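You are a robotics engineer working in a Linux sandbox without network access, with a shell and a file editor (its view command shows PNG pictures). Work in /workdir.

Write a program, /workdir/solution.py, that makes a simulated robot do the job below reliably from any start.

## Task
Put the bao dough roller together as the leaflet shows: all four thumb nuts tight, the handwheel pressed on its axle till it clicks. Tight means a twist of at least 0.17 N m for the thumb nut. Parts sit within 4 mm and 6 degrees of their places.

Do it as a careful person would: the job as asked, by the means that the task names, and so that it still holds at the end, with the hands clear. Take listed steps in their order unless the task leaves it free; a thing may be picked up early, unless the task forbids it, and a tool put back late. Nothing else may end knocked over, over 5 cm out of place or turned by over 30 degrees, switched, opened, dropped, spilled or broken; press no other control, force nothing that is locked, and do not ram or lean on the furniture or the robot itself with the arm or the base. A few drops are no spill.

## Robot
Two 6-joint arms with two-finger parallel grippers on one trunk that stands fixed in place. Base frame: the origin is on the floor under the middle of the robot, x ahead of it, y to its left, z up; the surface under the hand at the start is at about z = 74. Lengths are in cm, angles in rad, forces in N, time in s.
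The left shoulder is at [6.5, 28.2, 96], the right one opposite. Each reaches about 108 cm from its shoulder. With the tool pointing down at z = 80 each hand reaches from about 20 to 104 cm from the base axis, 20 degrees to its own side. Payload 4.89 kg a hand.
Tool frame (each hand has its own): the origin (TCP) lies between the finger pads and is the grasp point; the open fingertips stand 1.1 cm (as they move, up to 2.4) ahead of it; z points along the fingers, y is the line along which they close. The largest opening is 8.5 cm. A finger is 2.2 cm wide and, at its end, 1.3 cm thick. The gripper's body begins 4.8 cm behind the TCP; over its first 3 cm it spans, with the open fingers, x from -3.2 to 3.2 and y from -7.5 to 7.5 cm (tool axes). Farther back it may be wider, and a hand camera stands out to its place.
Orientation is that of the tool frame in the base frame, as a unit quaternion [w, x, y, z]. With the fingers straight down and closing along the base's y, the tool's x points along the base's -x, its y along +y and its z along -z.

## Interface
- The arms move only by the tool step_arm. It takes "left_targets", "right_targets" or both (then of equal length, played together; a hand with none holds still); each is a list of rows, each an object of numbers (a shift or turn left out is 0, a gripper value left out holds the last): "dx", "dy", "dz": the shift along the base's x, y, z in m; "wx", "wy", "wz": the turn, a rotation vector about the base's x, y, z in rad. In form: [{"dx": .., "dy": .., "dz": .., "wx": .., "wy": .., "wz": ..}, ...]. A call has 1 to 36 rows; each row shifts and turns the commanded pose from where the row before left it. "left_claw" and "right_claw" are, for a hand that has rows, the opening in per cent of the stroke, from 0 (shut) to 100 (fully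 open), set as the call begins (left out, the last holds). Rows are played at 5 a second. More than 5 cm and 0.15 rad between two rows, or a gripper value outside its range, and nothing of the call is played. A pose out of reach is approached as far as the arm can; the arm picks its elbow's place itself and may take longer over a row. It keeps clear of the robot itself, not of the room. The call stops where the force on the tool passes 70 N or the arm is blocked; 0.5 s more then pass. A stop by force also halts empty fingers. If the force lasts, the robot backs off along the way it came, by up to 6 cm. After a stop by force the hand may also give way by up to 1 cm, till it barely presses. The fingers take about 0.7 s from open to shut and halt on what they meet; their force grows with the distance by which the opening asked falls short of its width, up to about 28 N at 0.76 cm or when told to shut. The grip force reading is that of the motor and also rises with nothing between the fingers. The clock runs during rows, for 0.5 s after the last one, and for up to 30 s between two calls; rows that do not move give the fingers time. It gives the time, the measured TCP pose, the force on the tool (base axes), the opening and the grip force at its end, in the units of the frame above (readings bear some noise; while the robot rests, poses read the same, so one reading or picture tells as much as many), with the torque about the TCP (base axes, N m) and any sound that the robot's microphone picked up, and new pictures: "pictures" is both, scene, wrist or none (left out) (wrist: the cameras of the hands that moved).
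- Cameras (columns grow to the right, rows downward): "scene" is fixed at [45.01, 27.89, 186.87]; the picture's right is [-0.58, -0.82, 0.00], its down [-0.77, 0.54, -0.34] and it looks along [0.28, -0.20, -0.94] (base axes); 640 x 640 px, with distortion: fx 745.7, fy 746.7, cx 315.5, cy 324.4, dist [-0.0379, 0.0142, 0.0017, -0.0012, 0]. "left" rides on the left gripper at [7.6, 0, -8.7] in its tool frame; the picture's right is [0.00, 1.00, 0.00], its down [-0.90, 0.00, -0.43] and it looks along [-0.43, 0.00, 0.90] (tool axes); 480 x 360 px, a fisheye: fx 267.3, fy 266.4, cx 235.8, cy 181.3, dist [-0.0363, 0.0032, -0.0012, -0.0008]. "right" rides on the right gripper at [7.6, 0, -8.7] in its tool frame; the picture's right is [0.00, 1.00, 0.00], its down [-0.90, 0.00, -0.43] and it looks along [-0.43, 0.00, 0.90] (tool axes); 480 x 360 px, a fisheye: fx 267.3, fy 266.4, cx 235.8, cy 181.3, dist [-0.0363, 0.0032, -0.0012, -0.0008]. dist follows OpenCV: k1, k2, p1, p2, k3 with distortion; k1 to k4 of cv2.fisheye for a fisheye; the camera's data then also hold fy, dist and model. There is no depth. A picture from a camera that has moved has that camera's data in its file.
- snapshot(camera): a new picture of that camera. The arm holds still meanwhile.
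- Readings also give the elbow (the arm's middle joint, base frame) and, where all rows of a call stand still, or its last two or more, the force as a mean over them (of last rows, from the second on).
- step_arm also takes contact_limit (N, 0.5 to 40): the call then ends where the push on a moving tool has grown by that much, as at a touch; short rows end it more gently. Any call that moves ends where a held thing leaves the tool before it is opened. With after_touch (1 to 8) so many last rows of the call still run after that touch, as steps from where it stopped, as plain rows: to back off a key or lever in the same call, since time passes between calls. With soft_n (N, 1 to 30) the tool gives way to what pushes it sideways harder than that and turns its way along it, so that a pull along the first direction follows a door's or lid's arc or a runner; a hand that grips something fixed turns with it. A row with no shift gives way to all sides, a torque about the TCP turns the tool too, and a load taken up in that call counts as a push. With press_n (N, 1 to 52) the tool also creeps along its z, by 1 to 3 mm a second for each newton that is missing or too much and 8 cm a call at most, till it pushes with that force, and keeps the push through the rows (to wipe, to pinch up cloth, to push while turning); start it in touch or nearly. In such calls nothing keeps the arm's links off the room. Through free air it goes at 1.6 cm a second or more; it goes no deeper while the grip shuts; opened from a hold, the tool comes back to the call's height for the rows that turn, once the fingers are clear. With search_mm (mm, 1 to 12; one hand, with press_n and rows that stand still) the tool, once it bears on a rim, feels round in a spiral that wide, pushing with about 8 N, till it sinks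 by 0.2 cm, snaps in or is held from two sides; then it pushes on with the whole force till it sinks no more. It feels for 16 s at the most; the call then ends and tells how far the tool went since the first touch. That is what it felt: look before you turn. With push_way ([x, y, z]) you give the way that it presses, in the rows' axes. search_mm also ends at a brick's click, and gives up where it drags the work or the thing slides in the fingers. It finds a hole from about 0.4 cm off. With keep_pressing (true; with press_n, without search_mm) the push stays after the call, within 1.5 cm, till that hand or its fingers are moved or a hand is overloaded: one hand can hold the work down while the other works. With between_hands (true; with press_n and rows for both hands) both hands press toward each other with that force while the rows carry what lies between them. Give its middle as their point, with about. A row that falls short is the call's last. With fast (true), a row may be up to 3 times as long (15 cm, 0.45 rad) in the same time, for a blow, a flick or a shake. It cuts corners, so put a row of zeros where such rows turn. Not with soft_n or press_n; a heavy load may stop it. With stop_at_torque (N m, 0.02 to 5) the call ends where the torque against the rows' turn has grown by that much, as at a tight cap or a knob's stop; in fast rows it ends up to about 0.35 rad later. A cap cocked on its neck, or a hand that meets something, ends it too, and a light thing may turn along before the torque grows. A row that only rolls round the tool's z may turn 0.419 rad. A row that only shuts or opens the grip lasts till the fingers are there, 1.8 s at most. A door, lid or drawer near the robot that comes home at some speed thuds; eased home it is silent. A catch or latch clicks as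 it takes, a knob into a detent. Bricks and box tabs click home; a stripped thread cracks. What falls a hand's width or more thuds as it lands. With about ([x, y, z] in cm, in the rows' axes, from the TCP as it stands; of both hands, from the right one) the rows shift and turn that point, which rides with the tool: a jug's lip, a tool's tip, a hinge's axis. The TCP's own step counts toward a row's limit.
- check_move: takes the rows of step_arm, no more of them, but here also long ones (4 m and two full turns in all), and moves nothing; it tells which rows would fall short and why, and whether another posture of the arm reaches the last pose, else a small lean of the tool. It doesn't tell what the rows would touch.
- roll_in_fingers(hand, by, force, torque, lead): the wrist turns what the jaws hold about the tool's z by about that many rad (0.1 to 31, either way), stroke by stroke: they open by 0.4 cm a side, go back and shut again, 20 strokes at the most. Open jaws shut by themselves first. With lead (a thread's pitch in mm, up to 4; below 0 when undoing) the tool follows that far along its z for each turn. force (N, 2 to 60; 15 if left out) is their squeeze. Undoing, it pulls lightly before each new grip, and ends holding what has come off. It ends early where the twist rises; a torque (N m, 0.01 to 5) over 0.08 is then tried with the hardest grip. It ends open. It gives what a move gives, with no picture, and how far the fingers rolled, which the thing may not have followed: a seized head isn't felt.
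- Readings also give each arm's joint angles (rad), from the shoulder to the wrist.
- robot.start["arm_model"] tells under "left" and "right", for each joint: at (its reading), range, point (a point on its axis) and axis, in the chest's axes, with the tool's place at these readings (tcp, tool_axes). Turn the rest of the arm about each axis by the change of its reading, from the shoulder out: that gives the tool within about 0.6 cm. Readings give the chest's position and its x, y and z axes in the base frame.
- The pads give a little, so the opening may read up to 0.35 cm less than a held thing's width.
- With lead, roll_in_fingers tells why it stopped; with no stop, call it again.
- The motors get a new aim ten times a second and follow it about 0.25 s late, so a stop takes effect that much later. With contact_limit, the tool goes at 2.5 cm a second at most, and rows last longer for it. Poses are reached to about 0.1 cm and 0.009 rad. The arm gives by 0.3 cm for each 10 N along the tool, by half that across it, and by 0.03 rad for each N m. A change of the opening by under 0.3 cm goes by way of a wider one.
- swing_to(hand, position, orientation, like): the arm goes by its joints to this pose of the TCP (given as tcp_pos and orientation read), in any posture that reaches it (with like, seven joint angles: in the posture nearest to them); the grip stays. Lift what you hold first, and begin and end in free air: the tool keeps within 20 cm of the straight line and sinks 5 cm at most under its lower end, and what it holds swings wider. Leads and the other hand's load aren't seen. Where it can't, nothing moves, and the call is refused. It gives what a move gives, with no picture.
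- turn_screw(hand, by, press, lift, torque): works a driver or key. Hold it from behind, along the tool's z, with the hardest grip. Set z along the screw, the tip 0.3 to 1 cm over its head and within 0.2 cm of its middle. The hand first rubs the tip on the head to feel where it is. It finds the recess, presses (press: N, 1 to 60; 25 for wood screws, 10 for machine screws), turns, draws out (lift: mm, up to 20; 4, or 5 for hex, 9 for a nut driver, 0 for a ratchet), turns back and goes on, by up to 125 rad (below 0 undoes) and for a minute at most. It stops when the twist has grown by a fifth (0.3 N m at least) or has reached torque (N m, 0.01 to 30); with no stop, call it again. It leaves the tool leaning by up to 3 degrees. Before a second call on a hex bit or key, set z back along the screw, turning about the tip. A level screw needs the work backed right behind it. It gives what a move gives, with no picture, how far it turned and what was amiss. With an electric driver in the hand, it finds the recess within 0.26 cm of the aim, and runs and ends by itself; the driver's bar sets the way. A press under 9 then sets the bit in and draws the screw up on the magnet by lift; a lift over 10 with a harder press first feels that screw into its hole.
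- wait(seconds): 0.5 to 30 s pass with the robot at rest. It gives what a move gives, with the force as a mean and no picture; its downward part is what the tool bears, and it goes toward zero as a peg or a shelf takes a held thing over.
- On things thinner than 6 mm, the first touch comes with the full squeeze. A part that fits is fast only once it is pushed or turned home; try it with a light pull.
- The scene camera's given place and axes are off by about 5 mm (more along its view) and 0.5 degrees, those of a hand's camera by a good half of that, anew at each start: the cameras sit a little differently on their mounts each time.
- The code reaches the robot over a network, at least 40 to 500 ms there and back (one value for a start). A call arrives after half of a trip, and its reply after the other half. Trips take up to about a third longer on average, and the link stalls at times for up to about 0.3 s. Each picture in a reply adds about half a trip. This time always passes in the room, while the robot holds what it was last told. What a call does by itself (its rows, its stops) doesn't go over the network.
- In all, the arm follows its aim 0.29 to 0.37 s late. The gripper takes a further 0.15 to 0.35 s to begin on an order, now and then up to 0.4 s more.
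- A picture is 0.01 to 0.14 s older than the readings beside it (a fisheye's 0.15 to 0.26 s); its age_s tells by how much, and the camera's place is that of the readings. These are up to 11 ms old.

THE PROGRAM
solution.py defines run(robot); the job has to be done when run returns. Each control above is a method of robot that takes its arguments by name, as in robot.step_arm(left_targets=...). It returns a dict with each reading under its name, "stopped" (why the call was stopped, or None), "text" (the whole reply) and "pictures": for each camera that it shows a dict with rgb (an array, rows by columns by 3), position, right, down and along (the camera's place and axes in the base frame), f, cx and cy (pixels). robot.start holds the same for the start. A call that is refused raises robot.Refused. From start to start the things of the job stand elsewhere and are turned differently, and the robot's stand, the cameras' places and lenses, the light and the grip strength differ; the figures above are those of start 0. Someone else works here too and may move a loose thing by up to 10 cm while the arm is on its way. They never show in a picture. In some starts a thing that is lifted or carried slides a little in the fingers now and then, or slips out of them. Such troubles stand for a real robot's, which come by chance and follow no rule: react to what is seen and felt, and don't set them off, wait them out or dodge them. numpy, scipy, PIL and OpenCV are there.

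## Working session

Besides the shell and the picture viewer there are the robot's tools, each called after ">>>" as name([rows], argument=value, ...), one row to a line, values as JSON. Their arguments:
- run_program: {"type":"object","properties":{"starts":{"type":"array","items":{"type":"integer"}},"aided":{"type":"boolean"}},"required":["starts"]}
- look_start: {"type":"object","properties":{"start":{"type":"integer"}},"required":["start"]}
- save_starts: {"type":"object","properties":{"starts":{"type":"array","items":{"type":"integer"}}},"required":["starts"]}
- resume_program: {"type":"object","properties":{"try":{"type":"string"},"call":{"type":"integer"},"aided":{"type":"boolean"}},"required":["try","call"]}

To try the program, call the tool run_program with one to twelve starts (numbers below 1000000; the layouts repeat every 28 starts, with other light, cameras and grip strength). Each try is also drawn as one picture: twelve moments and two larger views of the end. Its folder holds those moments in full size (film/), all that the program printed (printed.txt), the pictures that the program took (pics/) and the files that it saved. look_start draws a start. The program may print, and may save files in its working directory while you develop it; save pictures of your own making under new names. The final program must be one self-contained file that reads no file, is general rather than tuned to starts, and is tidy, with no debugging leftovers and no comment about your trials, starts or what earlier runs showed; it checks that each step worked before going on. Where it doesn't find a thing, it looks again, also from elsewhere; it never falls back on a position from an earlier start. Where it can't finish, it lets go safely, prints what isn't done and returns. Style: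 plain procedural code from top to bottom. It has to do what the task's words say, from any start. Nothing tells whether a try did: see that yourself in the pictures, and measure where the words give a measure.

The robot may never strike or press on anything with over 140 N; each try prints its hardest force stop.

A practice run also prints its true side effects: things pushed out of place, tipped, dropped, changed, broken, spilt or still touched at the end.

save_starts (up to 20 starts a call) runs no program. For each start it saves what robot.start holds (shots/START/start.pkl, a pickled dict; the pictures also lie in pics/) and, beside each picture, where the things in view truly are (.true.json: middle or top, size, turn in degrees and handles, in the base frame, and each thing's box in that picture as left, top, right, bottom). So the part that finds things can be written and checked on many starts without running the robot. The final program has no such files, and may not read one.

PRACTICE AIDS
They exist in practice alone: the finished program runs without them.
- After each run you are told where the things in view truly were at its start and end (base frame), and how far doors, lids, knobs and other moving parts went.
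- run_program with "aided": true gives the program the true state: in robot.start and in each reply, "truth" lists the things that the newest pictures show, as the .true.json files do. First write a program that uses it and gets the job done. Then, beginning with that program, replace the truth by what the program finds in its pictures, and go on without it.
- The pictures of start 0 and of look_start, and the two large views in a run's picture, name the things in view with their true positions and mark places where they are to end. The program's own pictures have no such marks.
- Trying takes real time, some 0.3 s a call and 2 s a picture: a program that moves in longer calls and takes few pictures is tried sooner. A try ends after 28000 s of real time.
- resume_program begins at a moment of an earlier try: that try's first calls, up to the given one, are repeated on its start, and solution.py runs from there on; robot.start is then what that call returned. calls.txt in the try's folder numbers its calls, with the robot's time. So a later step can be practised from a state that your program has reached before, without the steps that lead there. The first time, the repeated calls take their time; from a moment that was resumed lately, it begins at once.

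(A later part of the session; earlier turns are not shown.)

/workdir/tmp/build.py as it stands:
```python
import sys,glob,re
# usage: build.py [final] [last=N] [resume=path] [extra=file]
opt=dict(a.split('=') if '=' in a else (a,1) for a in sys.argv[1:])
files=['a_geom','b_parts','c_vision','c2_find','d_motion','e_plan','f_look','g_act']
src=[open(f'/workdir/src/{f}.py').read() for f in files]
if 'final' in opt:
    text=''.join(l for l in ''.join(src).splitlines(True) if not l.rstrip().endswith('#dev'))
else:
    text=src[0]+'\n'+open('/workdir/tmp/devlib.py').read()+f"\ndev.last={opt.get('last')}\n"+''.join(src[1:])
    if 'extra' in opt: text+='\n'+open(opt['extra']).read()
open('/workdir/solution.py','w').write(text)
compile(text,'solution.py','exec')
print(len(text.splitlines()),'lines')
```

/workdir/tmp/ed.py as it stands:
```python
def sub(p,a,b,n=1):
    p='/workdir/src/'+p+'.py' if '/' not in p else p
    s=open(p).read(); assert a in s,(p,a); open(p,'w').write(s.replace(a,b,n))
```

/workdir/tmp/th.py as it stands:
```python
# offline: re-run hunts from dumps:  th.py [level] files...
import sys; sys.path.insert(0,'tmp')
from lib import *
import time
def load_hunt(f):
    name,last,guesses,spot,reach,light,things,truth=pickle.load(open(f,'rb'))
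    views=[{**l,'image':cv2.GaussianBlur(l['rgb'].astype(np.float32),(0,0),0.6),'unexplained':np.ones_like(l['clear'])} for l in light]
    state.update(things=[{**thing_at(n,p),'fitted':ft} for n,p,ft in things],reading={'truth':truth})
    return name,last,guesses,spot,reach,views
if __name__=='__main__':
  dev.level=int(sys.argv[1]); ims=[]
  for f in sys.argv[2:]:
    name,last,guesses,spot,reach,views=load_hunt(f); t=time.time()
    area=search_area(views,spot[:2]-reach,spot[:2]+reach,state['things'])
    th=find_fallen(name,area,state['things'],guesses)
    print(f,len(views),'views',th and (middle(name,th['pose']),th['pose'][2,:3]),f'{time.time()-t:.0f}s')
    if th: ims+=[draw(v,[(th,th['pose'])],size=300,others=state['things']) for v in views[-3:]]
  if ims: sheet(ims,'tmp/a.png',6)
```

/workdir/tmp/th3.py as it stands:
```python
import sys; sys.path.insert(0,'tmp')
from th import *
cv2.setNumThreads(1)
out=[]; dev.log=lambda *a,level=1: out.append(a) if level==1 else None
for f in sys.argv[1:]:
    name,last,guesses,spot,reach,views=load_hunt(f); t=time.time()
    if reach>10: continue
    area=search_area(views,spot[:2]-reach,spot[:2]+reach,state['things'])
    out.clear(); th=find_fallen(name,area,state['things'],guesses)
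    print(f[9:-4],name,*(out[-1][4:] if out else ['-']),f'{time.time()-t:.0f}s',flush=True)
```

```bash
cd /workdir; for d in runs/035_start{114,120,121,122,125,129,123} runs/031_start{60,70}; do echo $d; awk '/STEP handwheel/{f=1} f' $d/log.txt | grep -E "in hand|down|TEXT" | cut -c1-230; done; python3 tmp/th3.py runs/030_start46/h0687.pkl runs/034_start110/h0557.pkl runs/034_start89/h0694.pkl runs/034_start89/h0713.pkl runs/034_start89/h0732.pkl runs/035_start118/h0525.pkl runs/035_start132/h0468.pkl runs/035_start132/h0487.pkl; grep -h "fallen handwheel" runs/030_start46/log.txt runs/034_start{110,89}/log.txt runs/035_start{118,132}/log.txt
```

```text
runs/035_start114
[ 1609.1 c398]     in hand [0.003 0.052 0.179] [ 0.     0.054 -0.   ] support 0.37 gap 5.61 err [ 0.03 -0.14  0.19] tilt 0 prior err [ 0.02 -0.08  0.01] tilt 0
[ 1644.1 c411]     in hand [ 0.002 -0.003 -0.273] [-0.    -0.036 -0.   ] support 0.52 gap 5.59 err [-0.03  0.05 -0.25] tilt 90 prior err [-0.03  0.05 -0.06] tilt 90
[ 1652.1 c417]     down [-0.091  0.01   1.205] [0.5, -0.7, -0.6]
[ 1653.5 c418]     in hand [-0.    -0.001  0.005] [-0.    -0.002  0.   ] support 0.49 gap 5.59 err [-0.01  0.02 -0.3 ] tilt 92 prior err [-0.01  0.02 -0.31] tilt 92
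[ 1660.3 c419]     TEXT -0.298500412767011 ['stopped', 'text', 't', 'left_tcp_pos', 'left_orientation', 'left_force', 'left_mean force', 'left_moment', 'left_finger_gap', 'left_gripper_force', 'left_joint angles', 'left_elbow', 'r
[ 1663.1 c420]     TEXT -0.06178595255894148 left_tcp_pos: [53.99, 44.14, 102.17] | left_force: [0.9, 0.9, 0.0] | left_moment: [0.01, -0.02, 0.0] | left_finger_gap: 3.27 | left_gripper_force: 0.0 | right_tcp_pos: [74.53, -9.66, 82
runs/035_start120
[ 1660.5 c409]     in hand [-0.022  0.003 -0.033] [-0.    -0.019  0.   ] support 0.56 gap 5.55 err [-0.07 -0.04 -0.02] tilt 0 prior err [-0.08 -0.02  0.01] tilt 0
[ 1693.7 c422]     in hand [ 0.005  0.001 -0.274] [-0.001 -0.026 -0.001] support 0.6 gap 5.61 err [-0.01  0.05 -0.28] tilt 90 prior err [-0.02  0.05 -0.05] tilt 90
[ 1701.8 c428]     down [-0.02   0.12   1.179] [0.0, -1.4, -0.4]
[ 1703.0 c429]     in hand [-0.001  0.002  0.004] [-0.    -0.003  0.   ] support 0.56 gap 5.61 err [ 0.04  0.04 -0.19] tilt 91 prior err [ 0.04  0.04 -0.2 ] tilt 91
[ 1709.9 c430]     TEXT -0.24274818082046012 ['stopped', 'text', 't', 'left_tcp_pos', 'left_orientation', 'left_force', 'left_mean force', 'left_moment', 'left_finger_gap', 'left_gripper_force', 'left_joint angles', 'left_elbow', 
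[ 1711.7 c431]     TEXT -0.22555528582681061 left_tcp_pos: [54.05, 43.84, 101.94] | left_force: [0.1, -0.5, -1.0] | left_moment: [0.04, 0.01, -0.02] | left_finger_gap: 3.19 | left_gripper_force: 0.0 | right_tcp_pos: [74.59, -4.55,
runs/035_start121
[ 1557.4 c393]     in hand [-0.004 -0.008 -0.256] [ 0.001 -0.037  0.001] support 0.6 gap 5.59 err [-0.07 -0.02 -0.23] tilt 90 prior err [-0.06 -0.01 -0.05] tilt 90
[ 1565.3 c399]     down [ 0.074 -0.057  1.192] [0.1, -0.5, 0.0]
[ 1566.4 c400]     in hand [-0.002  0.003 -0.02 ] [ 0.    -0.002  0.001] support 0.55 gap 5.59 err [ 0.05  0.02 -0.3 ] tilt 92 prior err [ 0.05  0.02 -0.29] tilt 92
[ 1572.4 c401]     TEXT -1.1335427216124465 ['stopped', 'text', 't', 'left_tcp_pos', 'left_orientation', 'left_force', 'left_mean force', 'left_moment', 'left_finger_gap', 'left_gripper_force', 'left_joint angles', 'left_elbow', '
[ 1574.5 c402]     TEXT -0.9157241568219137 left_tcp_pos: [54.41, 44.09, 102.03] | left_force: [-0.3, -0.7, -0.7] | left_moment: [-0.01, -0.01, 0.01] | left_finger_gap: 3.31 | left_gripper_force: 0.1 | right_tcp_pos: [74.49, -8.78
runs/035_start122
[ 1525.2 c376]     in hand [-0.    -0.007 -0.291] [ 0.001 -0.032  0.001] support 0.55 gap 5.6 err [ 0.04 -0.04 -0.15] tilt 90 prior err [ 0.04 -0.03  0.08] tilt 90
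[ 1533.2 c382]     down [-0.005  0.07   1.229] [0.4, -0.2, -0.9]
[ 1534.3 c383]     in hand [-0.002 -0.003  0.007] [ 0.001 -0.003  0.001] support 0.54 gap 5.6 err [-0.02  0.06 -0.19] tilt 92 prior err [-0.02  0.07 -0.21] tilt 92
[ 1541.9 c384]     TEXT -0.1619142664145663 ['stopped', 'text', 't', 'left_tcp_pos', 'left_orientation', 'left_force', 'left_mean force', 'left_moment', 'left_finger_gap', 'left_gripper_force', 'left_joint angles', 'left_elbow', '
[ 1544.4 c385]     TEXT 0.028642510545140443 left_tcp_pos: [53.82, 44.07, 102.02] | left_force: [-0.7, -0.5, 0.0] | left_moment: [-0.02, -0.02, -0.01] | left_finger_gap: 2.12 | left_gripper_force: 0.1 | right_tcp_pos: [74.56, -14.
runs/035_start125
[ 1692.4 c396]     in hand [ 0.005 -0.006 -0.216] [-0.001 -0.032 -0.002] support 0.54 gap 5.6 err [ 0.04  0.   -0.13] tilt 90 prior err [0.03 0.01 0.01] tilt 90
[ 1700.9 c402]     down [-0.111 -0.033  1.277] [-0.5, -1.2, 0.6]
[ 1702.2 c403]     in hand [ 0.002 -0.003  0.001] [-0.    -0.004 -0.001] support 0.51 gap 5.6 err [-0.02 -0.04 -0.09] tilt 92 prior err [-0.02 -0.03 -0.1 ] tilt 92
[ 1707.5 c404]     TEXT -0.14671916254895123 ['stopped', 'text', 't', 'left_tcp_pos', 'left_orientation', 'left_force', 'left_mean force', 'left_moment', 'left_finger_gap', 'left_gripper_force', 'left_joint angles', 'left_elbow', 
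[ 1709.7 c405]     TEXT 0.02446810911766617 left_tcp_pos: [54.03, 44.09, 102.26] | left_force: [0.1, 0.1, 0.4] | left_moment: [-0.03, 0.0, -0.02] | left_finger_gap: 3.26 | left_gripper_force: 0.1 | right_tcp_pos: [74.51, -14.65, 8
runs/035_start129
[ 2073.9 c403]     in hand [-0.002  0.002 -0.253] [-0.    -0.024 -0.   ] support 0.58 gap 5.6 err [ 0.01  0.06 -0.2 ] tilt 91 prior err [ 0.02  0.06 -0.  ] tilt 91
[ 2085.1 c409]     down [0.168 0.02  0.1  ] [-2.7, -1.7, -4.1]
[ 2090.8 c410]     TEXT -1.6789348326930282 ['stopped', 'text', 't', 'left_tcp_pos', 'left_orientation', 'left_force', 'left_mean force', 'left_moment', 'left_finger_gap', 'left_gripper_force', 'left_joint angles', 'left_elbow', '
[ 2093.3 c411]     TEXT -1.5008282744531352 left_tcp_pos: [54.02, 43.95, 101.93] | left_force: [0.8, -0.6, 0.0] | left_moment: [0.0, -0.01, -0.04] | left_finger_gap: 3.31 | left_gripper_force: 0.0 | right_tcp_pos: [74.45, -8.24, 8
runs/035_start123
[ 1762.6 c410]     in hand [ 0.021 -0.009 -0.043] [ 0.001 -0.018  0.   ] support 0.58 gap 5.57 err [ 0.05 -0.03 -0.03] tilt 0 prior err [ 0.06 -0.05  0.01] tilt 0
[ 1795.1 c423]     in hand [-0.008 -0.002  0.007] [ 0.   -0.01 -0.  ] support 0.78 gap 5.58 err [-0.05  0.02  0.01] tilt 90 prior err [-0.04  0.02  0.02] tilt 90
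[ 1805.6 c429]     down [ 0.017 -0.031  0.214] [0.5, -0.7, -0.4]
[ 1807.7 c430]     TEXT -0.13574995954218716 ['stopped', 'text', 't', 'left_tcp_pos', 'left_orientation', 'left_force', 'left_mean force', 'left_moment', 'left_finger_gap', 'left_gripper_force', 'left_joint angles', 'left_elbow', 
[ 1809.9 c431]     TEXT 0.041577895950708044 left_tcp_pos: [53.96, 43.97, 101.91] | left_force: [0.6, 0.1, 0.4] | left_moment: [0.01, 0.02, -0.03] | left_finger_gap: 3.31 | left_gripper_force: 0.1 | right_tcp_pos: [74.55, -9.77, 8
runs/031_start60
[ 2810.0 c478]     in hand [ 0.004 -0.006 -0.31 ] [-0.    -0.035 -0.001] support 0.55 gap 5.59 err [-0.01  0.02 -0.26] tilt 90 prior err [-0.02  0.03 -0.02] tilt 90
[ 2818.3 c484]     down [ 0.024 -0.008  1.236] [-1.0, -1.3, -0.4]
[ 2819.6 c485]     in hand [-0.001 -0.002  0.012] [-0.    -0.004 -0.001] support 0.51 gap 5.59 err [ 0.   -0.03 -0.2 ] tilt 92 prior err [ 0.   -0.03 -0.22] tilt 92
[ 2827.2 c486]     TEXT -1.6470542619537953 ['stopped', 'text', 't', 'left_tcp_pos', 'left_orientation', 'left_force', 'left_mean force', 'left_moment', 'left_finger_gap', 'left_gripper_force', 'left_joint angles', 'left_elbow', '
[ 2829.6 c487]     TEXT -1.4211301959966296 left_tcp_pos: [54.03, 43.97, 102.06] | left_force: [-0.2, 0.9, 1.0] | left_moment: [0.01, -0.02, -0.02] | left_finger_gap: 4.07 | left_gripper_force: 0.1 | right_tcp_pos: [74.53, 1.72, 8
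runs/031_start70
[ 1871.3 c459]     in hand [ 0.004 -0.007 -0.282] [-0.001 -0.039 -0.002] support 0.56 gap 5.61 err [-0.03 -0.01 -0.21] tilt 90 prior err [-0.03 -0.   -0.01] tilt 90
[ 1879.4 c465]     down [-0.004 -0.017  1.279] [-0.9, -0.8, -0.4]
[ 1880.6 c466]     in hand [ 0.    -0.001 -0.002] [-0.    -0.004 -0.001] support 0.55 gap 5.61 err [ 0.01 -0.03 -0.19] tilt 92 prior err [ 0.01 -0.03 -0.2 ] tilt 92
[ 1885.4 c467]     TEXT -0.17809523310241193 ['stopped', 'text', 't', 'left_tcp_pos', 'left_orientation', 'left_force', 'left_mean force', 'left_moment', 'left_finger_gap', 'left_gripper_force', 'left_joint angles', 'left_elbow', 
[ 1887.9 c468]     TEXT 0.031915890810402914 left_tcp_pos: [53.99, 44.0, 101.93] | left_force: [0.4, 0.3, -0.7] | left_moment: [0.03, -0.03, 0.0] | left_finger_gap: 3.33 | left_gripper_force: 0.0 | right_tcp_pos: [74.48, -9.72, 82
start46/h0687 handwheel [-0.011  0.013  1.   ] 0.78 err [-0.01 -0.02  0.06] tilt 0 30s
start110/h0557 handwheel [-0.017 -0.006  1.   ] 0.73 err [ 0.05 -0.01  0.04] tilt 0 28s
start89/h0694 handwheel [-0.551  0.821  0.147] 0.72 err [0.01 0.02 0.11] tilt 82 31s
start89/h0713 handwheel [ 0.523  0.088 -0.848] 0.72 err [-0.01  0.04  0.02] tilt 148 24s
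start89/h0732 handwheel [-0.004  0.002  1.   ] 0.76 err [ 0.05 -0.04  0.05] tilt 0 25s
start118/h0525 handwheel [-0.006 -0.016  1.   ] 0.79 err [0.01 0.02 0.12] tilt 0 23s
start132/h0468 handwheel [ 0.526 -0.075 -0.847] 0.78 err [0.05 0.   0.09] tilt 148 23s
start132/h0487 handwheel [-0.018  0.001  1.   ] 0.8 err [-0.04 -0.02  0.04] tilt 0 25s
[ 3054.6 c684]     fallen handwheel [88.692 -5.777 76.118] up [ 0.015 -0.116  0.993] 0.68 err [-0.1   0.14  0.13] tilt 0
[ 3087.7 c687]     fallen handwheel [88.663 -5.818 76.102] up [-0.015  0.005  1.   ] 0.69 err [-0.02 -0.01  0.03] tilt 0
[ 2345.1 c553]     fallen handwheel [ 81.52  -15.339  76.136] up [-0.053 -0.107  0.993] 0.62 err [0.17 0.05 0.21] tilt 0
[ 2396.0 c557]     fallen handwheel [ 81.518 -15.354  76.104] up [-0.041 -0.031  0.999] 0.63 err [0.08 0.02 0.09] tilt 0
[ 3053.2 c691]     fallen handwheel [76.456 -8.6   76.869] up [-0.492  0.86   0.133] 0.63 err [0.08 0.07 0.04] tilt 82
[ 3088.1 c694]     fallen handwheel [76.438 -8.577 76.88 ] up [-0.468  0.875  0.123] 0.6 err [0.04 0.09 0.03] tilt 82
[ 3151.6 c710]     fallen handwheel [ 86.749 -17.218  75.957] up [ 0.507  0.064 -0.86 ] 0.62 err [-0.03  0.05 -0.13] tilt 148
[ 3194.1 c713]     fallen handwheel [ 86.753 -17.223  75.956] up [ 0.501  0.088 -0.861] 0.59 err [-0.02  0.05 -0.12] tilt 148
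[ 3253.9 c729]     fallen handwheel [ 88.252 -19.776  76.086] up [-0.029 -0.073  0.997] 0.67 err [ 0.14 -0.11  0.1 ] tilt 0
[ 3291.5 c732]     fallen handwheel [ 88.252 -19.702  76.04 ] up [-0.025 -0.     1.   ] 0.66 err [ 0.06 -0.03 -0.01] tilt 0
[ 2471.1 c522]     fallen handwheel [ 89.409 -43.887  76.172] up [-0.028 -0.02   0.999] 0.74 err [ 0.04 -0.01  0.13] tilt 0
[ 2518.6 c525]     fallen handwheel [ 89.383 -43.878  76.172] up [-0.009 -0.007  1.   ] 0.69 err [-0.01  0.01  0.09] tilt 0
[ 1971.8 c465]     fallen handwheel [ 86.615 -15.216  76.045] up [ 0.516 -0.064 -0.854] 0.72 err [ 0.03 -0.03 -0.06] tilt 148
[ 2019.5 c468]     fallen handwheel [ 86.607 -15.297  76.058] up [ 0.511  0.067 -0.857] 0.66 err [ 0.02 -0.02 -0.04] tilt 148
[ 2088.8 c484]     fallen handwheel [ 87.644 -19.132  76.155] up [-0.043  0.04   0.998] 0.72 err [-0.08 -0.1   0.15] tilt 0
[ 2136.4 c487]     fallen handwheel [ 87.652 -19.089  76.072] up [-0.022 -0.007  1.   ] 0.71 err [-0.03 -0.01  0.02] tilt 0
```

```bash
cd /workdir; grep -H " sight " runs/03[145]_*/log.txt | grep -v handwheel | sed -E 's/runs\/(.*)\/log.txt:\[ *([0-9.]+) (c[0-9]+)\] +sight ([a-z ]+) \[.*off ([0-9.]+) support ([0-9.]+)(.*)/\6 \5 \1 \3 \4 \7/' | sort -n | head -40
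```

```text
0.0 0.001 035_start124 c363 thumb nut  err [0.05 0.02 0.  ] tilt 0
0.0 0.003 035_start124 c383 thumb nut  err [0.05 0.03 0.  ] tilt 0
0.0 0.005 035_start124 c323 thumb nut  err [0.07 0.04 0.  ] tilt 0
0.0 0.006 035_start124 c303 thumb nut  err [0.04 0.07 0.  ] tilt 0
0.0 0.014 035_start124 c403 thumb nut  err [ 0.13 -0.02  0.  ] tilt 0
0.0 0.051 035_start124 c423 thumb nut  err [0.08 0.04 0.  ] tilt 0
0.0 0.063 035_start124 c343 thumb nut  err [0.11 0.02 0.  ] tilt 0
0.02 0.0 035_start120 c88 brass block  err [-6.41 -3.33 -0.  ] tilt 0
0.02 0.001 035_start128 c185 black block  err [0.93 5.2  0.  ] tilt 0
0.03 0.004 035_start134 c38 feed shelf  err [ 1.11  7.57 -0.  ] tilt 0
0.04 0.0 034_start102 c33 dough tray  err [-1.3  -5.51  0.  ] tilt 0
0.06 0.0 035_start125 c33 dough tray  err [ 0.38 -5.55 -0.  ] tilt 0
0.06 0.002 035_start118 c136 brass block  err [ 8.04 -4.83  0.  ] tilt 0
0.06 0.003 035_start123 c38 feed shelf  err [-3.62  4.89  0.  ] tilt 0
0.07 0.003 034_start99 c551 thumb nut  err [2.95 5.75 0.  ] tilt 0
0.08 0.001 031_start81 c21 dough tray  err [-2.26 -9.91  0.  ] tilt 0
0.08 0.003 034_start89 c563 thumb nut  err [3.41 7.94 0.  ] tilt 0
0.09 0.005 034_start107 c298 black block  err [-2.39 -5.62  0.  ] tilt 0
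0.12 0.001 031_start60 c181 black block  err [-4.69  1.78  0.  ] tilt 0
0.15 0.002 035_start114 c228 thumb nut  err [ 3.44 -4.98  0.  ] tilt 0
0.4 0.007 031_start59 c274 thumb nut  err [ 0.01 -0.    0.  ] tilt 0
0.42 0.015 034_start84 c319 steel roller  err [ 0.06 -0.07  0.  ] tilt 90
0.42 0.037 035_start120 c141 wooden roller  err [ 0.08 -0.03  0.  ] tilt 90
0.43 0.017 031_start59 c123 wooden roller  err [ 0.06 -0.04  0.  ] tilt 90
0.44 0.002 034_start102 c292 white block  err [0.03 0.01 0.03] tilt 90
0.44 0.015 035_start121 c95 wooden roller  err [-0.01 -0.14 -0.  ] tilt 90
0.46 0.217 035_start114 c35 dough tray  err [ 0.    0.25 -0.02] tilt 0
0.47 0.005 034_start102 c507 thumb nut  err [-0.    0.01  0.11] tilt 0
0.47 0.016 034_start89 c20 dough tray  err [-0.09  0.04  0.  ] tilt 0
0.47 0.034 034_start110 c335 thumb nut  err [0.12 0.01 0.  ] tilt 0
0.48 0.037 034_start110 c20 dough tray  err [-0.04  0.04  0.  ] tilt 0
0.48 0.043 031_start77 c284 thumb nut  err [ 0.01  0.01 -0.  ] tilt 0
0.49 0.004 034_start89 c163 wooden roller  err [ 0.03 -0.06  0.04] tilt 86
0.49 0.006 031_start80 c357 thumb nut  err [0.02 0.05 0.  ] tilt 0
0.49 0.021 034_start84 c405 finger guard  err [ 0.07 -0.12  0.02] tilt 12
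0.49 0.023 035_start121 c38 feed shelf  err [ 0.07  0.   -0.  ] tilt 0
0.49 0.272 031_start59 c31 dough tray  err [0.02 0.14 0.  ] tilt 0
0.5 0.011 035_start114 c312 thumb nut  err [-0.01  0.02  0.13] tilt 0
0.5 0.016 034_start102 c552 thumb nut  err [0.06 0.01 0.  ] tilt 0
0.5 0.018 034_start89 c289 steel roller  err [ 0.02 -0.03 -0.  ] tilt 90
```

```bash
cd /workdir/tmp; python3 - <<'EOF'
from ed import sub
sub('g_act','if support < 0.33 or off > 1:','if support < 0.28 or off > 1:')
EOF
cd ..; python3 tmp/build.py final && cp solution.py tmp/final_c.py; python3 tmp/build.py; df -h /workdir | tail -1
```

```text
1596 lines
1702 lines
/dev/vda        252G  7.9G   74G  10% /
```

>>> run_program(starts=[124,140,141,142,143,144,145,146,147,148,149,150], aided=true)

```text
start 124: the program ran to its end; ended at 2027 s after 466 calls; force stops 0; side effects: none; picture: runs/036_start124/film.png
truly, at the start (base frame, cm): brass block middle [92.7, 20.9, 75.3], turned 83.0 degrees; brass block middle [63.6, 14.1, 75.3], turned 82.0 degrees; white block middle [65.9, 29.3, 76.0], turned -98.0 degrees; white block middle [62.0, 36.8, 76.0], turned -74.0 degrees; black block middle [72.7, 22.1, 75.2], turned -103.0 degrees; black block middle [91.3, 14.8, 75.2], turned 52.0 degrees; wooden roller middle [63.7, -17.6, 76.3], turned -3.0 degrees; steel roller middle [70.3, -19.2, 76.3], turned -3.0 degrees; finger guard middle [80.6, -26.5, 75.0], turned -78.0 degrees; feed shelf middle [87.6, 34.3, 75.0], turned 21.0 degrees; dough tray middle [93.0, 2.0, 75.1], turned 87.0 degrees; thumb nut middle [83.7, 16.6, 74.7], turned -75.0 degrees; thumb nut middle [75.0, 14.4, 74.7], turned 65.0 degrees; thumb nut middle [87.5, -14.7, 74.7], turned -166.0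 degrees; thumb nut middle [89.3, -30.4, 74.7], turned -105.0 degrees; handwheel middle [96.4, -24.9, 76.1], turned -20.0 degrees
truly, at the end (base frame, cm): brass block middle [74.5, -5.0, 76.1], turned 89.0 degrees; brass block middle [74.5, 9.0, 76.1], turned 90.0 degrees; white block middle [74.6, 9.0, 79.4], turned -90.0 degrees; white block middle [74.5, -5.0, 79.4], turned -90.0 degrees; black block middle [74.5, 9.0, 82.6], turned -90.0 degrees; black block middle [74.5, -5.0, 82.6], turned 90.0 degrees; wooden roller middle [74.6, 2.0, 77.4], turned 0.0 degrees; steel roller middle [74.5, 0.9, 81.4], turned 0.0 degrees; finger guard middle [74.5, 2.0, 84.8], turned 90.0 degrees; feed shelf middle [67.3, 2.0, 79.6], turned 90.0 degrees; dough tray middle [82.0, 2.0, 75.9], turned 90.0 degrees; thumb nut middle [76.9, 9.0, 84.9], turned -99.0 degrees; thumb nut middle [72.1, 9.0, 84.9], turned 99.0 degrees; thumb nut middle [72.1, -5.0, 84.9], turned 159.0 degrees; thumb nut middle [76.9, -5.0, 84.9], turned -124.0 degrees; handwheel middle [74.6, -9.2, 81.4], turned 1.0 degrees
the left hand was stopped: stopped in row 5 (left hand): the held thing left the tool; the commanded pose is now the measured one
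the left hand was stopped: stopped in row 6 (left hand): the held thing left the tool; the commanded pose is now the measured one
The roller is put together.

start 140: the program ran to its end; ended at 1680 s after 430 calls; force stops 0; side effects: none; picture: runs/036_start140/film.png
truly, at the start (base frame, cm): brass block middle [65.8, 44.2, 75.3], turned 128.0 degrees; brass block middle [77.6, 19.2, 75.3], turned -84.0 degrees; white block middle [65.4, 20.6, 76.0], turned 90.0 degrees; white block middle [82.6, 29.7, 76.0], turned -131.0 degrees; black block middle [66.9, 27.2, 75.2], turned -143.0 degrees; black block middle [70.0, 35.2, 75.2], turned -110.0 degrees; wooden roller middle [67.2, -30.1, 76.3], turned 19.0 degrees; steel roller middle [73.8, -29.0, 76.3], turned 19.0 degrees; finger guard middle [84.4, -25.5, 75.0], turned 88.0 degrees; feed shelf middle [94.3, 27.4, 75.0], turned 116.0 degrees; dough tray middle [93.7, 5.2, 75.1], turned -82.0 degrees; thumb nut middle [73.9, 13.9, 74.7], turned -1.0 degrees; thumb nut middle [89.5, -8.2, 74.7], turned -56.0 degrees; thumb nut middle [64.4, -12.3, 74.7], turned 0.0 degrees; thumb nut middle [94.3, -9.8, 74.7], turned 175.0 degrees; handwheel middle [96.3, -36.5, 76.1], turned 164.0 degrees
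truly, at the end (base frame, cm): brass block middle [74.6, -5.0, 76.1], turned 90.0 degrees; brass block middle [74.5, 9.1, 76.1], turned -90.0 degrees; white block middle [74.5, 9.1, 79.4], turned 90.0 degrees; white block middle [74.5, -4.9, 79.4], turned -90.0 degrees; black block middle [74.5, 9.0, 82.6], turned -90.0 degrees; black block middle [74.4, -5.0, 82.6], turned -90.0 degrees; wooden roller middle [74.5, 2.1, 77.4], turned 0.0 degrees; steel roller middle [74.5, 0.9, 81.4], turned 0.0 degrees; finger guard middle [74.6, 2.0, 84.8], turned -90.0 degrees; feed shelf middle [67.3, 2.1, 79.6], turned 90.0 degrees; dough tray middle [82.0, 2.0, 75.9], turned -90.0 degrees; thumb nut middle [72.1, 9.0, 84.9], turned -82.0 degrees; thumb nut middle [76.9, 9.0, 84.9], turned 28.0 degrees; thumb nut middle [72.1, -5.0, 84.9], turned -30.0 degrees; thumb nut middle [76.9, -5.0, 84.9], turned -132.0 degrees; handwheel middle [74.5, -9.2, 81.4], turned 3.0 degrees
The roller is put together.

start 141: the program ran to its end; ended at 1782 s after 425 calls; force stops 0; side effects: none; picture: runs/036_start141/film.png
truly, at the start (base frame, cm): brass block middle [62.7, 22.8, 75.3], turned 76.0 degrees; brass block middle [70.8, 20.9, 75.3], turned 174.0 degrees; white block middle [59.2, -1.5, 76.0], turned 155.0 degrees; white block middle [72.8, 46.0, 76.0], turned 173.0 degrees; black block middle [71.0, 36.8, 75.2], turned 140.0 degrees; black block middle [96.7, 41.4, 75.2], turned 96.0 degrees; wooden roller middle [66.5, -22.8, 76.3], turned -8.0 degrees; steel roller middle [72.9, -24.8, 76.3], turned -7.0 degrees; finger guard middle [85.6, -23.6, 75.0], turned 73.0 degrees; feed shelf middle [87.3, 25.8, 75.0], turned -92.0 degrees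; dough tray middle [92.0, 12.4, 75.1], turned 96.0 degrees; thumb nut middle [85.1, -10.8, 74.7], turned -108.0 degrees; thumb nut middle [88.3, -6.0, 74.7], turned 114.0 degrees; thumb nut middle [67.4, -8.0, 74.7], turned 92.0 degrees; thumb nut middle [62.2, -9.5, 74.7], turned 133.0 degrees; handwheel middle [105.3, -22.8, 76.1], turned 58.0 degrees
truly, at the end (base frame, cm): brass block middle [74.4, 0.0, 76.1], turned 90.0 degrees; brass block middle [74.4, 14.0, 76.1], turned 91.0 degrees; white block middle [74.4, 14.0, 79.4], turned 90.0 degrees; white block middle [74.4, 0.0, 79.4], turned 90.0 degrees; black block middle [74.5, 14.0, 82.6], turned 90.0 degrees; black block middle [74.5, 0.0, 82.6], turned 90.0 degrees; wooden roller middle [74.4, 6.9, 77.4], turned 0.0 degrees; steel roller middle [74.5, 5.9, 81.4], turned 0.0 degrees; finger guard middle [74.6, 7.0, 84.8], turned 90.0 degrees; feed shelf middle [67.4, 6.9, 79.6], turned -90.0 degrees; dough tray middle [81.9, 6.9, 75.9], turned 90.0 degrees; thumb nut middle [76.9, 0.0, 84.9], turned -146.0 degrees; thumb nut middle [76.9, 14.0, 84.9], turned 68.0 degrees; thumb nut middle [72.1, 14.0, 84.9], turned 55.0 degrees; thumb nut middle [72.1, 0.0, 84.9], turned 97.0 degrees; handwheel middle [74.5, -4.2, 81.4], turned 180.0 degrees
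the black block is not where it should be
The roller is put together.

start 142: the program ran to its end; ended at 1675 s after 405 calls; force stops 0; side effects: none; picture: runs/036_start142/film.png
truly, at the start (base frame, cm): brass block middle [70.3, 22.9, 75.3], turned 36.0 degrees; brass block middle [66.3, 38.7, 75.3], turned -41.0 degrees; white block middle [59.1, -0.8, 76.0], turned -7.0 degrees; white block middle [80.6, 33.6, 76.0], turned -86.0 degrees; black block middle [65.6, 13.3, 75.2], turned -69.0 degrees; black block middle [89.9, 19.3, 75.2], turned -93.0 degrees; wooden roller middle [64.5, -16.2, 76.3], turned -20.0 degrees; steel roller middle [70.3, -19.6, 76.3], turned -20.0 degrees; finger guard middle [82.2, -18.9, 75.0], turned 84.0 degrees; feed shelf middle [92.6, 37.5, 75.0], turned -76.0 degrees; dough tray middle [93.8, 9.3, 75.1], turned 167.0 degrees; thumb nut middle [81.9, 22.4, 74.7], turned -173.0 degrees; thumb nut middle [92.0, 23.3, 74.7], turned -164.0 degrees; thumb nut middle [90.2, -0.5, 74.7], turned 95.0 degrees; thumb nut middle [96.2, -18.0, 74.7], turned -157.0 degrees; handwheel middle [95.2, -11.3, 76.1], turned -166.0 degrees
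truly, at the end (base frame, cm): brass block middle [74.5, 9.0, 76.1], turned 90.0 degrees; brass block middle [74.5, -5.0, 76.1], turned -90.0 degrees; white block middle [74.5, 9.0, 79.4], turned -90.0 degrees; white block middle [74.5, -5.0, 79.4], turned -90.0 degrees; black block middle [74.5, 9.1, 82.6], turned -90.0 degrees; black block middle [74.5, -5.0, 82.6], turned -90.0 degrees; wooden roller middle [74.5, 2.0, 77.4], turned 0.0 degrees; steel roller middle [74.5, 0.9, 81.4], turned 0.0 degrees; finger guard middle [74.4, 2.1, 84.8], turned 90.0 degrees; feed shelf middle [67.3, 2.0, 79.6], turned -90.0 degrees; dough tray middle [82.0, 2.0, 75.9], turned 90.0 degrees; thumb nut middle [72.1, 9.0, 84.9], turned 154.0 degrees; thumb nut middle [76.9, -5.0, 84.9], turned 158.0 degrees; thumb nut middle [76.9, 9.0, 84.9], turned 15.0 degrees; thumb nut middle [72.1, -5.0, 84.9], turned -77.0 degrees; handwheel middle [74.5, -9.2, 81.4], turned 1.0 degrees
The roller is put together.

start 143: the program ran to its end; ended at 1669 s after 463 calls; force stops 0; side effects: none; picture: runs/036_start143/film.png
truly, at the start (base frame, cm): brass block middle [72.6, 27.5, 75.3], turned 1.0 degrees; brass block middle [82.7, 27.3, 75.3], turned -104.0 degrees; white block middle [66.9, 8.4, 76.0], turned -61.0 degrees; white block middle [70.4, 16.0, 76.0], turned -133.0 degrees; black block middle [73.4, 7.9, 75.2], turned -176.0 degrees; black block middle [63.9, 29.4, 75.2], turned 177.0 degrees; wooden roller middle [69.7, -36.1, 76.3], turned 3.0 degrees; steel roller middle [76.4, -37.0, 76.3], turned 3.0 degrees; finger guard middle [90.7, -30.5, 75.0], turned -13.0 degrees; feed shelf middle [91.7, 15.5, 75.0], turned -5.0 degrees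; dough tray middle [99.0, -6.5, 75.1], turned -86.0 degrees; thumb nut middle [64.2, -17.5, 74.7], turned -147.0 degrees; thumb nut middle [80.1, 4.6, 74.7], turned -148.0 degrees; thumb nut middle [97.1, -20.9, 74.7], turned -100.0 degrees; thumb nut middle [90.4, -38.9, 74.7], turned 2.0 degrees; handwheel middle [100.4, -41.5, 76.1], turned -109.0 degrees
truly, at the end (base frame, cm): brass block middle [79.4, -15.1, 76.1], turned 90.0 degrees; brass block middle [79.5, -0.9, 76.1], turned -90.0 degrees; white block middle [79.5, -1.0, 79.4], turned -90.0 degrees; white block middle [79.5, -15.0, 79.4], turned -90.0 degrees; black block middle [79.5, -1.0, 82.6], turned -90.0 degrees; black block middle [79.5, -15.0, 82.6], turned 90.0 degrees; wooden roller middle [79.5, -7.9, 77.4], turned 0.0 degrees; steel roller middle [79.5, -9.2, 81.4], turned 0.0 degrees; finger guard middle [79.5, -8.0, 84.8], turned 90.0 degrees; feed shelf middle [72.3, -7.9, 79.6], turned -90.0 degrees; dough tray middle [87.0, -8.0, 75.9], turned -90.0 degrees; thumb nut middle [81.9, -1.0, 84.9], turned -160.0 degrees; thumb nut middle [77.1, -1.0, 84.9], turned -115.0 degrees; thumb nut middle [90.4, -38.9, 74.7], turned 2.0 degrees; handwheel middle [100.4, -41.5, 76.1], turned -109.0 degrees; wooden cradle middle [73.2, -35.9, 74.6], turned -87.0 degrees
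the right hand was stopped: stopped in row 8 (right hand): the held thing left the tool; the commanded pose is now the measured one
the right hand was stopped: stopped in row 12 (right hand): the held thing left the tool; the commanded pose is now the measured one
there is no way to take the thumb nut
there is no way to take the thumb nut
there is no way to take the thumb nut
there is no way to take the thumb nut
there is no way to take the thumb nut
there is no way to take the thumb nut
Not fitted: thumb nut, thumb nut, handwheel

start 144: the program ran to its end; ended at 2061 s after 471 calls; force stops 0; side effects: none; picture: runs/036_start144/film.png
truly, at the start (base frame, cm): brass block middle [63.9, 35.8, 75.3], turned -6.0 degrees; brass block middle [84.0, 28.7, 75.3], turned -68.0 degrees; white block middle [90.9, 42.9, 76.0], turned -22.0 degrees; white block middle [58.9, 6.8, 76.0], turned 3.0 degrees; black block middle [61.3, 50.0, 75.2], turned 106.0 degrees; black block middle [63.6, 29.1, 75.2], turned -105.0 degrees; wooden roller middle [60.8, -10.8, 76.3], turned -5.0 degrees; steel roller middle [67.2, -12.6, 76.3], turned -5.0 degrees; finger guard middle [81.8, -28.3, 75.0], turned -96.0 degrees; feed shelf middle [76.9, 44.7, 75.0], turned -16.0 degrees; dough tray middle [94.9, 20.8, 75.1], turned -54.0 degrees; thumb nut middle [93.5, -0.8, 74.7], turned -133.0 degrees; thumb nut middle [91.6, 34.6, 74.7], turned 4.0 degrees; thumb nut middle [86.0, -9.5, 74.7], turned 40.0 degrees; thumb nut middle [89.9, 6.7, 74.7], turned 72.0 degrees; handwheel middle [79.4, -6.4, 76.1], turned 72.0 degrees
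truly, at the end (base frame, cm): brass block middle [74.5, 5.0, 76.1], turned -90.0 degrees; brass block middle [74.5, 19.0, 76.1], turned -89.0 degrees; white block middle [74.5, 5.0, 79.4], turned -90.0 degrees; white block middle [74.5, 18.9, 79.4], turned 90.0 degrees; black block middle [74.4, 4.9, 82.6], turned 90.0 degrees; black block middle [74.5, 19.0, 82.6], turned -90.0 degrees; wooden roller middle [74.5, 11.9, 77.4], turned 0.0 degrees; steel roller middle [74.5, 10.9, 81.4], turned 0.0 degrees; finger guard middle [74.5, 12.0, 84.8], turned -90.0 degrees; feed shelf middle [67.3, 12.1, 79.6], turned -90.0 degrees; dough tray middle [82.0, 12.0, 75.9], turned -90.0 degrees; thumb nut middle [76.9, 5.0, 84.9], turned 149.0 degrees; thumb nut middle [76.9, 19.0, 84.9], turned -15.0 degrees; thumb nut middle [72.1, 5.0, 84.9], turned 20.0 degrees; thumb nut middle [72.1, 19.0, 84.9], turned -16.0 degrees; handwheel middle [74.5, 0.7, 81.4], turned 6.0 degrees
the left hand was stopped: stopped in row 1 (left hand): the held thing left the tool; the commanded pose is now the measured one
the left hand was stopped: stopped in row 14 (left hand): the held thing left the tool; the commanded pose is now the measured one
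The roller is put together.

start 145: the program ran to its end; ended at 1772 s after 410 calls; force stops 0; side effects: none; picture: runs/036_start145/film.png
truly, at the start (base frame, cm): brass block middle [66.5, 30.3, 75.3], turned 17.0 degrees; brass block middle [61.1, 37.0, 75.3], turned 1.0 degrees; white block middle [57.5, 11.4, 76.0], turned -141.0 degrees; white block middle [82.0, 20.0, 76.0], turned 128.0 degrees; black block middle [68.7, 14.7, 75.2], turned 6.0 degrees; black block middle [73.7, 34.9, 75.2], turned 41.0 degrees; wooden roller middle [64.0, -23.4, 76.3], turned 10.0 degrees; steel roller middle [70.7, -23.4, 76.3], turned 10.0 degrees; finger guard middle [79.4, -24.5, 75.0], turned -91.0 degrees; feed shelf middle [92.7, 26.7, 75.0], turned -60.0 degrees; dough tray middle [95.4, 0.3, 75.1], turned -1.0 degrees; thumb nut middle [73.1, 21.0, 74.7], turned 107.0 degrees; thumb nut middle [94.7, -7.8, 74.7], turned -128.0 degrees; thumb nut middle [88.1, -16.6, 74.7], turned 117.0 degrees; thumb nut middle [99.4, -8.1, 74.7], turned -175.0 degrees; handwheel middle [90.5, -33.4, 76.1], turned -12.0 degrees
truly, at the end (base frame, cm): brass block middle [74.5, 9.0, 76.1], turned 91.0 degrees; brass block middle [74.5, -4.9, 76.1], turned 90.0 degrees; white block middle [74.5, -5.0, 79.4], turned -90.0 degrees; white block middle [74.5, 9.0, 79.4], turned 90.0 degrees; black block middle [74.5, 9.0, 82.6], turned 90.0 degrees; black block middle [74.6, -5.0, 82.6], turned 90.0 degrees; wooden roller middle [74.4, 2.1, 77.4], turned 0.0 degrees; steel roller middle [74.5, 0.9, 81.4], turned 0.0 degrees; finger guard middle [74.5, 2.1, 84.8], turned 90.0 degrees; feed shelf middle [67.4, 1.9, 79.6], turned -90.0 degrees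; dough tray middle [82.0, 2.0, 75.9], turned -90.0 degrees; thumb nut middle [72.1, 9.0, 84.9], turned 71.0 degrees; thumb nut middle [76.9, 9.0, 84.9], turned -78.0 degrees; thumb nut middle [72.1, -5.0, 84.9], turned 84.0 degrees; thumb nut middle [76.9, -5.0, 84.9], turned -113.0 degrees; handwheel middle [74.5, -9.2, 81.4], turned 54.0 degrees
the dough tray is not where it should be
The roller is put together.

start 146: the program ran to its end; ended at 1766 s after 453 calls; force stops 0; side effects: none; picture: runs/036_start146/film.png
truly, at the start (base frame, cm): brass block middle [95.0, 17.6, 75.3], turned -66.0 degrees; brass block middle [63.7, 29.3, 75.3], turned 87.0 degrees; white block middle [82.5, 31.7, 76.0], turned -18.0 degrees; white block middle [73.6, 13.4, 76.0], turned -19.0 degrees; black block middle [69.1, 23.5, 75.2], turned 103.0 degrees; black block middle [80.7, 8.6, 75.2], turned 107.0 degrees; wooden roller middle [60.4, -32.3, 76.3], turned -2.0 degrees; steel roller middle [67.0, -33.7, 76.3], turned -2.0 degrees; finger guard middle [77.4, -30.5, 75.0], turned -86.0 degrees; feed shelf middle [98.7, 28.7, 75.0], turned 89.0 degrees; dough tray middle [94.2, 3.7, 75.1], turned -96.0 degrees; thumb nut middle [86.4, 19.1, 74.7], turned -15.0 degrees; thumb nut middle [92.9, -24.9, 74.7], turned 99.0 degrees; thumb nut middle [92.7, -11.7, 74.7], turned -151.0 degrees; thumb nut middle [84.5, -36.3, 74.7], turned 99.0 degrees; handwheel middle [89.6, -44.3, 76.1], turned -79.0 degrees
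truly, at the end (base frame, cm): brass block middle [74.5, 4.0, 76.1], turned -90.0 degrees; brass block middle [74.4, -10.0, 76.1], turned 90.0 degrees; white block middle [74.5, -10.1, 79.4], turned -90.0 degrees; white block middle [74.5, 4.0, 79.4], turned -90.0 degrees; black block middle [74.6, -10.1, 82.6], turned 90.0 degrees; black block middle [74.5, 4.0, 82.6], turned 90.0 degrees; wooden roller middle [74.5, -3.1, 77.4], turned 180.0 degrees; steel roller middle [74.5, -4.1, 81.4], turned 0.0 degrees; finger guard middle [74.5, -3.1, 84.8], turned 90.0 degrees; feed shelf middle [67.4, -2.9, 79.6], turned 90.0 degrees; dough tray middle [81.9, -3.1, 75.9], turned 90.0 degrees; thumb nut middle [72.1, 4.0, 84.9], turned -42.0 degrees; thumb nut middle [72.1, -10.0, 84.9], turned 65.0 degrees; thumb nut middle [76.9, 4.0, 84.9], turned -65.0 degrees; thumb nut middle [76.9, -10.0, 84.9], turned 80.0 degrees; handwheel middle [74.6, -14.3, 81.4], turned 179.0 degrees
the left hand was stopped: stopped in row 7 (left hand): the held thing left the tool; the commanded pose is now the measured one
The roller is put together.

start 147: the program ran to its end; ended at 1542 s after 400 calls; force stops 0; side effects: none; picture: runs/036_start147/film.png
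truly, at the start (base frame, cm): brass block middle [76.1, 31.4, 75.3], turned 74.0 degrees; brass block middle [77.7, 19.9, 75.3], turned -112.0 degrees; white block middle [62.6, 2.0, 76.0], turned 6.0 degrees; white block middle [84.4, 36.6, 76.0], turned -144.0 degrees; black block middle [65.5, 24.8, 75.2], turned 10.0 degrees; black block middle [95.4, -5.6, 75.2], turned 136.0 degrees; wooden roller middle [66.4, -15.0, 76.3], turned -17.0 degrees; steel roller middle [72.4, -18.1, 76.3], turned -17.0 degrees; finger guard middle [83.7, -35.3, 75.0], turned -79.0 degrees; feed shelf middle [99.6, 33.6, 75.0], turned 92.0 degrees; dough tray middle [97.3, 13.7, 75.1], turned 170.0 degrees; thumb nut middle [88.0, -14.2, 74.7], turned -107.0 degrees; thumb nut middle [87.5, 17.9, 74.7], turned -12.0 degrees; thumb nut middle [84.7, -19.9, 74.7], turned -143.0 degrees; thumb nut middle [81.3, -12.3, 74.7], turned -23.0 degrees; handwheel middle [96.5, -29.8, 76.1], turned 32.0 degrees
truly, at the end (base frame, cm): brass block middle [79.5, -5.0, 76.1], turned 90.0 degrees; brass block middle [79.5, 9.0, 76.1], turned -91.0 degrees; white block middle [79.4, 8.9, 79.4], turned 90.0 degrees; white block middle [79.5, -5.1, 79.4], turned -90.0 degrees; black block middle [79.5, 9.0, 82.6], turned 90.0 degrees; black block middle [79.5, -5.0, 82.6], turned 91.0 degrees; wooden roller middle [79.5, 1.9, 77.4], turned 0.0 degrees; steel roller middle [79.5, 0.9, 81.4], turned 0.0 degrees; finger guard middle [79.5, 2.0, 84.8], turned 90.0 degrees; feed shelf middle [72.3, 1.9, 79.6], turned 90.0 degrees; dough tray middle [87.0, 1.9, 75.9], turned 90.0 degrees; thumb nut middle [77.1, -5.0, 84.9], turned -139.0 degrees; thumb nut middle [77.1, 9.0, 84.9], turned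 -45.0 degrees; thumb nut middle [81.9, -5.0, 84.9], turned 179.0 degrees; thumb nut middle [81.9, 9.0, 84.9], turned -100.0 degrees; handwheel middle [79.6, -9.3, 81.4], turned 5.0 degrees
The roller is put together.

start 148: the program ran to its end; ended at 1903 s after 450 calls; force stops 0; side effects: none; picture: runs/036_start148/film.png
truly, at the start (base frame, cm): brass block middle [93.7, 4.0, 75.3], turned 82.0 degrees; brass block middle [75.4, 26.1, 75.3], turned -74.0 degrees; white block middle [61.4, 18.9, 76.0], turned -81.0 degrees; white block middle [59.0, 26.2, 76.0], turned 13.0 degrees; black block middle [70.4, 33.8, 75.2], turned 7.0 degrees; black block middle [84.0, 25.4, 75.2], turned 103.0 degrees; wooden roller middle [63.8, -18.5, 76.3], turned 7.0 degrees; steel roller middle [70.5, -18.9, 76.3], turned 7.0 degrees; finger guard middle [80.0, -21.1, 75.0], turned -96.0 degrees; feed shelf middle [84.2, 36.6, 75.0], turned -127.0 degrees; dough tray middle [94.4, 13.6, 75.1], turned 116.0 degrees; thumb nut middle [77.8, -7.2, 74.7], turned -82.0 degrees; thumb nut middle [69.0, 19.7, 74.7], turned 152.0 degrees; thumb nut middle [73.6, -6.0, 74.7], turned 91.0 degrees; thumb nut middle [88.2, -21.4, 74.7], turned 167.0 degrees; handwheel middle [92.9, -36.1, 76.1], turned -147.0 degrees
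truly, at the end (base frame, cm): brass block middle [74.5, 0.0, 76.1], turned -89.0 degrees; brass block middle [74.4, 14.0, 76.1], turned -90.0 degrees; white block middle [74.5, 14.1, 79.4], turned -90.0 degrees; white block middle [74.5, 0.1, 79.4], turned 90.0 degrees; black block middle [74.4, 0.1, 82.6], turned 90.0 degrees; black block middle [74.5, 14.0, 82.6], turned 90.0 degrees; wooden roller middle [74.5, 7.1, 77.4], turned 0.0 degrees; steel roller middle [74.5, 5.9, 81.4], turned 0.0 degrees; finger guard middle [74.5, 7.0, 84.8], turned 90.0 degrees; feed shelf middle [67.4, 6.9, 79.6], turned -90.0 degrees; dough tray middle [82.0, 7.0, 75.9], turned 90.0 degrees; thumb nut middle [76.9, 14.0, 84.9], turned -94.0 degrees; thumb nut middle [72.1, 14.0, 84.9], turned 146.0 degrees; thumb nut middle [72.1, 0.0, 84.9], turned 16.0 degrees; thumb nut middle [76.9, 0.0, 84.9], turned 109.0 degrees; handwheel middle [74.5, -4.2, 81.4], turned 180.0 degrees
the left hand was stopped: stopped in row 5 (left hand): the held thing left the tool; the commanded pose is now the measured one
the thumb nut is not where it should be
The roller is put together.

start 149: the program ran to its end; ended at 1628 s after 424 calls; force stops 0; side effects: none; picture: runs/036_start149/film.png
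truly, at the start (base frame, cm): brass block middle [77.9, 33.5, 75.3], turned 117.0 degrees; brass block middle [68.7, 25.8, 75.3], turned -84.0 degrees; white block middle [89.5, 24.6, 76.0], turned 21.0 degrees; white block middle [68.5, 36.6, 76.0], turned 176.0 degrees; black block middle [62.2, 35.5, 75.2], turned 158.0 degrees; black block middle [66.6, 17.1, 75.2], turned -58.0 degrees; wooden roller middle [63.9, -23.6, 76.3], turned 11.0 degrees; steel roller middle [70.6, -23.5, 76.3], turned 11.0 degrees; finger guard middle [85.1, -18.3, 75.0], turned -110.0 degrees; feed shelf middle [88.6, 37.6, 75.0], turned 90.0 degrees; dough tray middle [94.2, 10.5, 75.1], turned -27.0 degrees; thumb nut middle [82.2, 19.8, 74.7], turned -149.0 degrees; thumb nut middle [95.9, -21.0, 74.7], turned 36.0 degrees; thumb nut middle [99.6, -10.7, 74.7], turned 40.0 degrees; thumb nut middle [97.8, 2.0, 74.7], turned 52.0 degrees; handwheel middle [82.4, -40.5, 76.1], turned -74.0 degrees
truly, at the end (base frame, cm): brass block middle [74.4, -5.1, 76.1], turned 90.0 degrees; brass block middle [74.5, 9.0, 76.1], turned -89.0 degrees; white block middle [74.5, 9.0, 79.4], turned 90.0 degrees; white block middle [74.5, -5.0, 79.4], turned 90.0 degrees; black block middle [74.4, -5.0, 82.6], turned 89.0 degrees; black block middle [74.5, 9.0, 82.6], turned -90.0 degrees; wooden roller middle [74.5, 1.9, 77.4], turned 180.0 degrees; steel roller middle [74.5, 0.9, 81.4], turned 0.0 degrees; finger guard middle [74.4, 2.0, 84.8], turned -90.0 degrees; feed shelf middle [67.3, 2.0, 79.6], turned 90.0 degrees; dough tray middle [82.1, 2.0, 75.9], turned -90.0 degrees; thumb nut middle [72.1, 9.0, 84.9], turned -168.0 degrees; thumb nut middle [76.9, -5.0, 84.9], turned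 2.0 degrees; thumb nut middle [72.1, -5.0, 84.9], turned 102.0 degrees; thumb nut middle [76.9, 9.0, 84.9], turned -115.0 degrees; handwheel middle [74.5, -9.2, 81.4], turned 177.0 degrees
the thumb nut is not where it should be
The roller is put together.

start 150: the program ran to its end; ended at 1555 s after 390 calls; force stops 0; side effects: none; picture: runs/036_start150/film.png
truly, at the start (base frame, cm): brass block middle [91.9, -3.4, 75.3], turned -78.0 degrees; brass block middle [71.4, 27.3, 75.3], turned -111.0 degrees; white block middle [79.1, 12.2, 76.0], turned -106.0 degrees; white block middle [60.1, 28.3, 76.0], turned 72.0 degrees; black block middle [62.1, 18.7, 75.2], turned -148.0 degrees; black block middle [70.1, 14.2, 75.2], turned -149.0 degrees; wooden roller middle [60.4, -25.8, 76.3], turned -10.0 degrees; steel roller middle [66.7, -28.1, 76.3], turned -10.0 degrees; finger guard middle [88.2, -36.7, 75.0], turned -101.0 degrees; feed shelf middle [84.0, 24.6, 75.0], turned -173.0 degrees; dough tray middle [93.9, 12.3, 75.1], turned -47.0 degrees; thumb nut middle [90.8, -9.6, 74.7], turned 127.0 degrees; thumb nut middle [60.3, -10.8, 74.7], turned -167.0 degrees; thumb nut middle [84.9, -24.5, 74.7], turned 55.0 degrees; thumb nut middle [85.9, -17.6, 74.7], turned -94.0 degrees; handwheel middle [94.5, -23.8, 76.1], turned 0.0 degrees
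truly, at the end (base frame, cm): brass block middle [74.5, 4.1, 76.1], turned -90.0 degrees; brass block middle [74.5, -10.0, 76.1], turned -90.0 degrees; white block middle [74.6, 3.9, 79.4], turned -90.0 degrees; white block middle [74.5, -10.1, 79.4], turned 90.0 degrees; black block middle [74.6, -10.0, 82.6], turned -90.0 degrees; black block middle [74.4, 4.0, 82.6], turned -91.0 degrees; wooden roller middle [74.5, -3.0, 77.4], turned -180.0 degrees; steel roller middle [74.5, -4.2, 81.4], turned 0.0 degrees; finger guard middle [74.5, -2.9, 84.8], turned 90.0 degrees; feed shelf middle [67.3, -3.1, 79.6], turned -90.0 degrees; dough tray middle [82.0, -2.9, 75.9], turned -90.0 degrees; thumb nut middle [76.9, 4.0, 84.9], turned 80.0 degrees; thumb nut middle [72.1, 4.0, 84.9], turned 156.0 degrees; thumb nut middle [76.9, -10.0, 84.9], turned 28.0 degrees; thumb nut middle [72.1, -10.0, 84.9], turned -117.0 degrees; handwheel middle [74.5, -14.3, 81.4], turned 1.0 degrees
The roller is put together.
```

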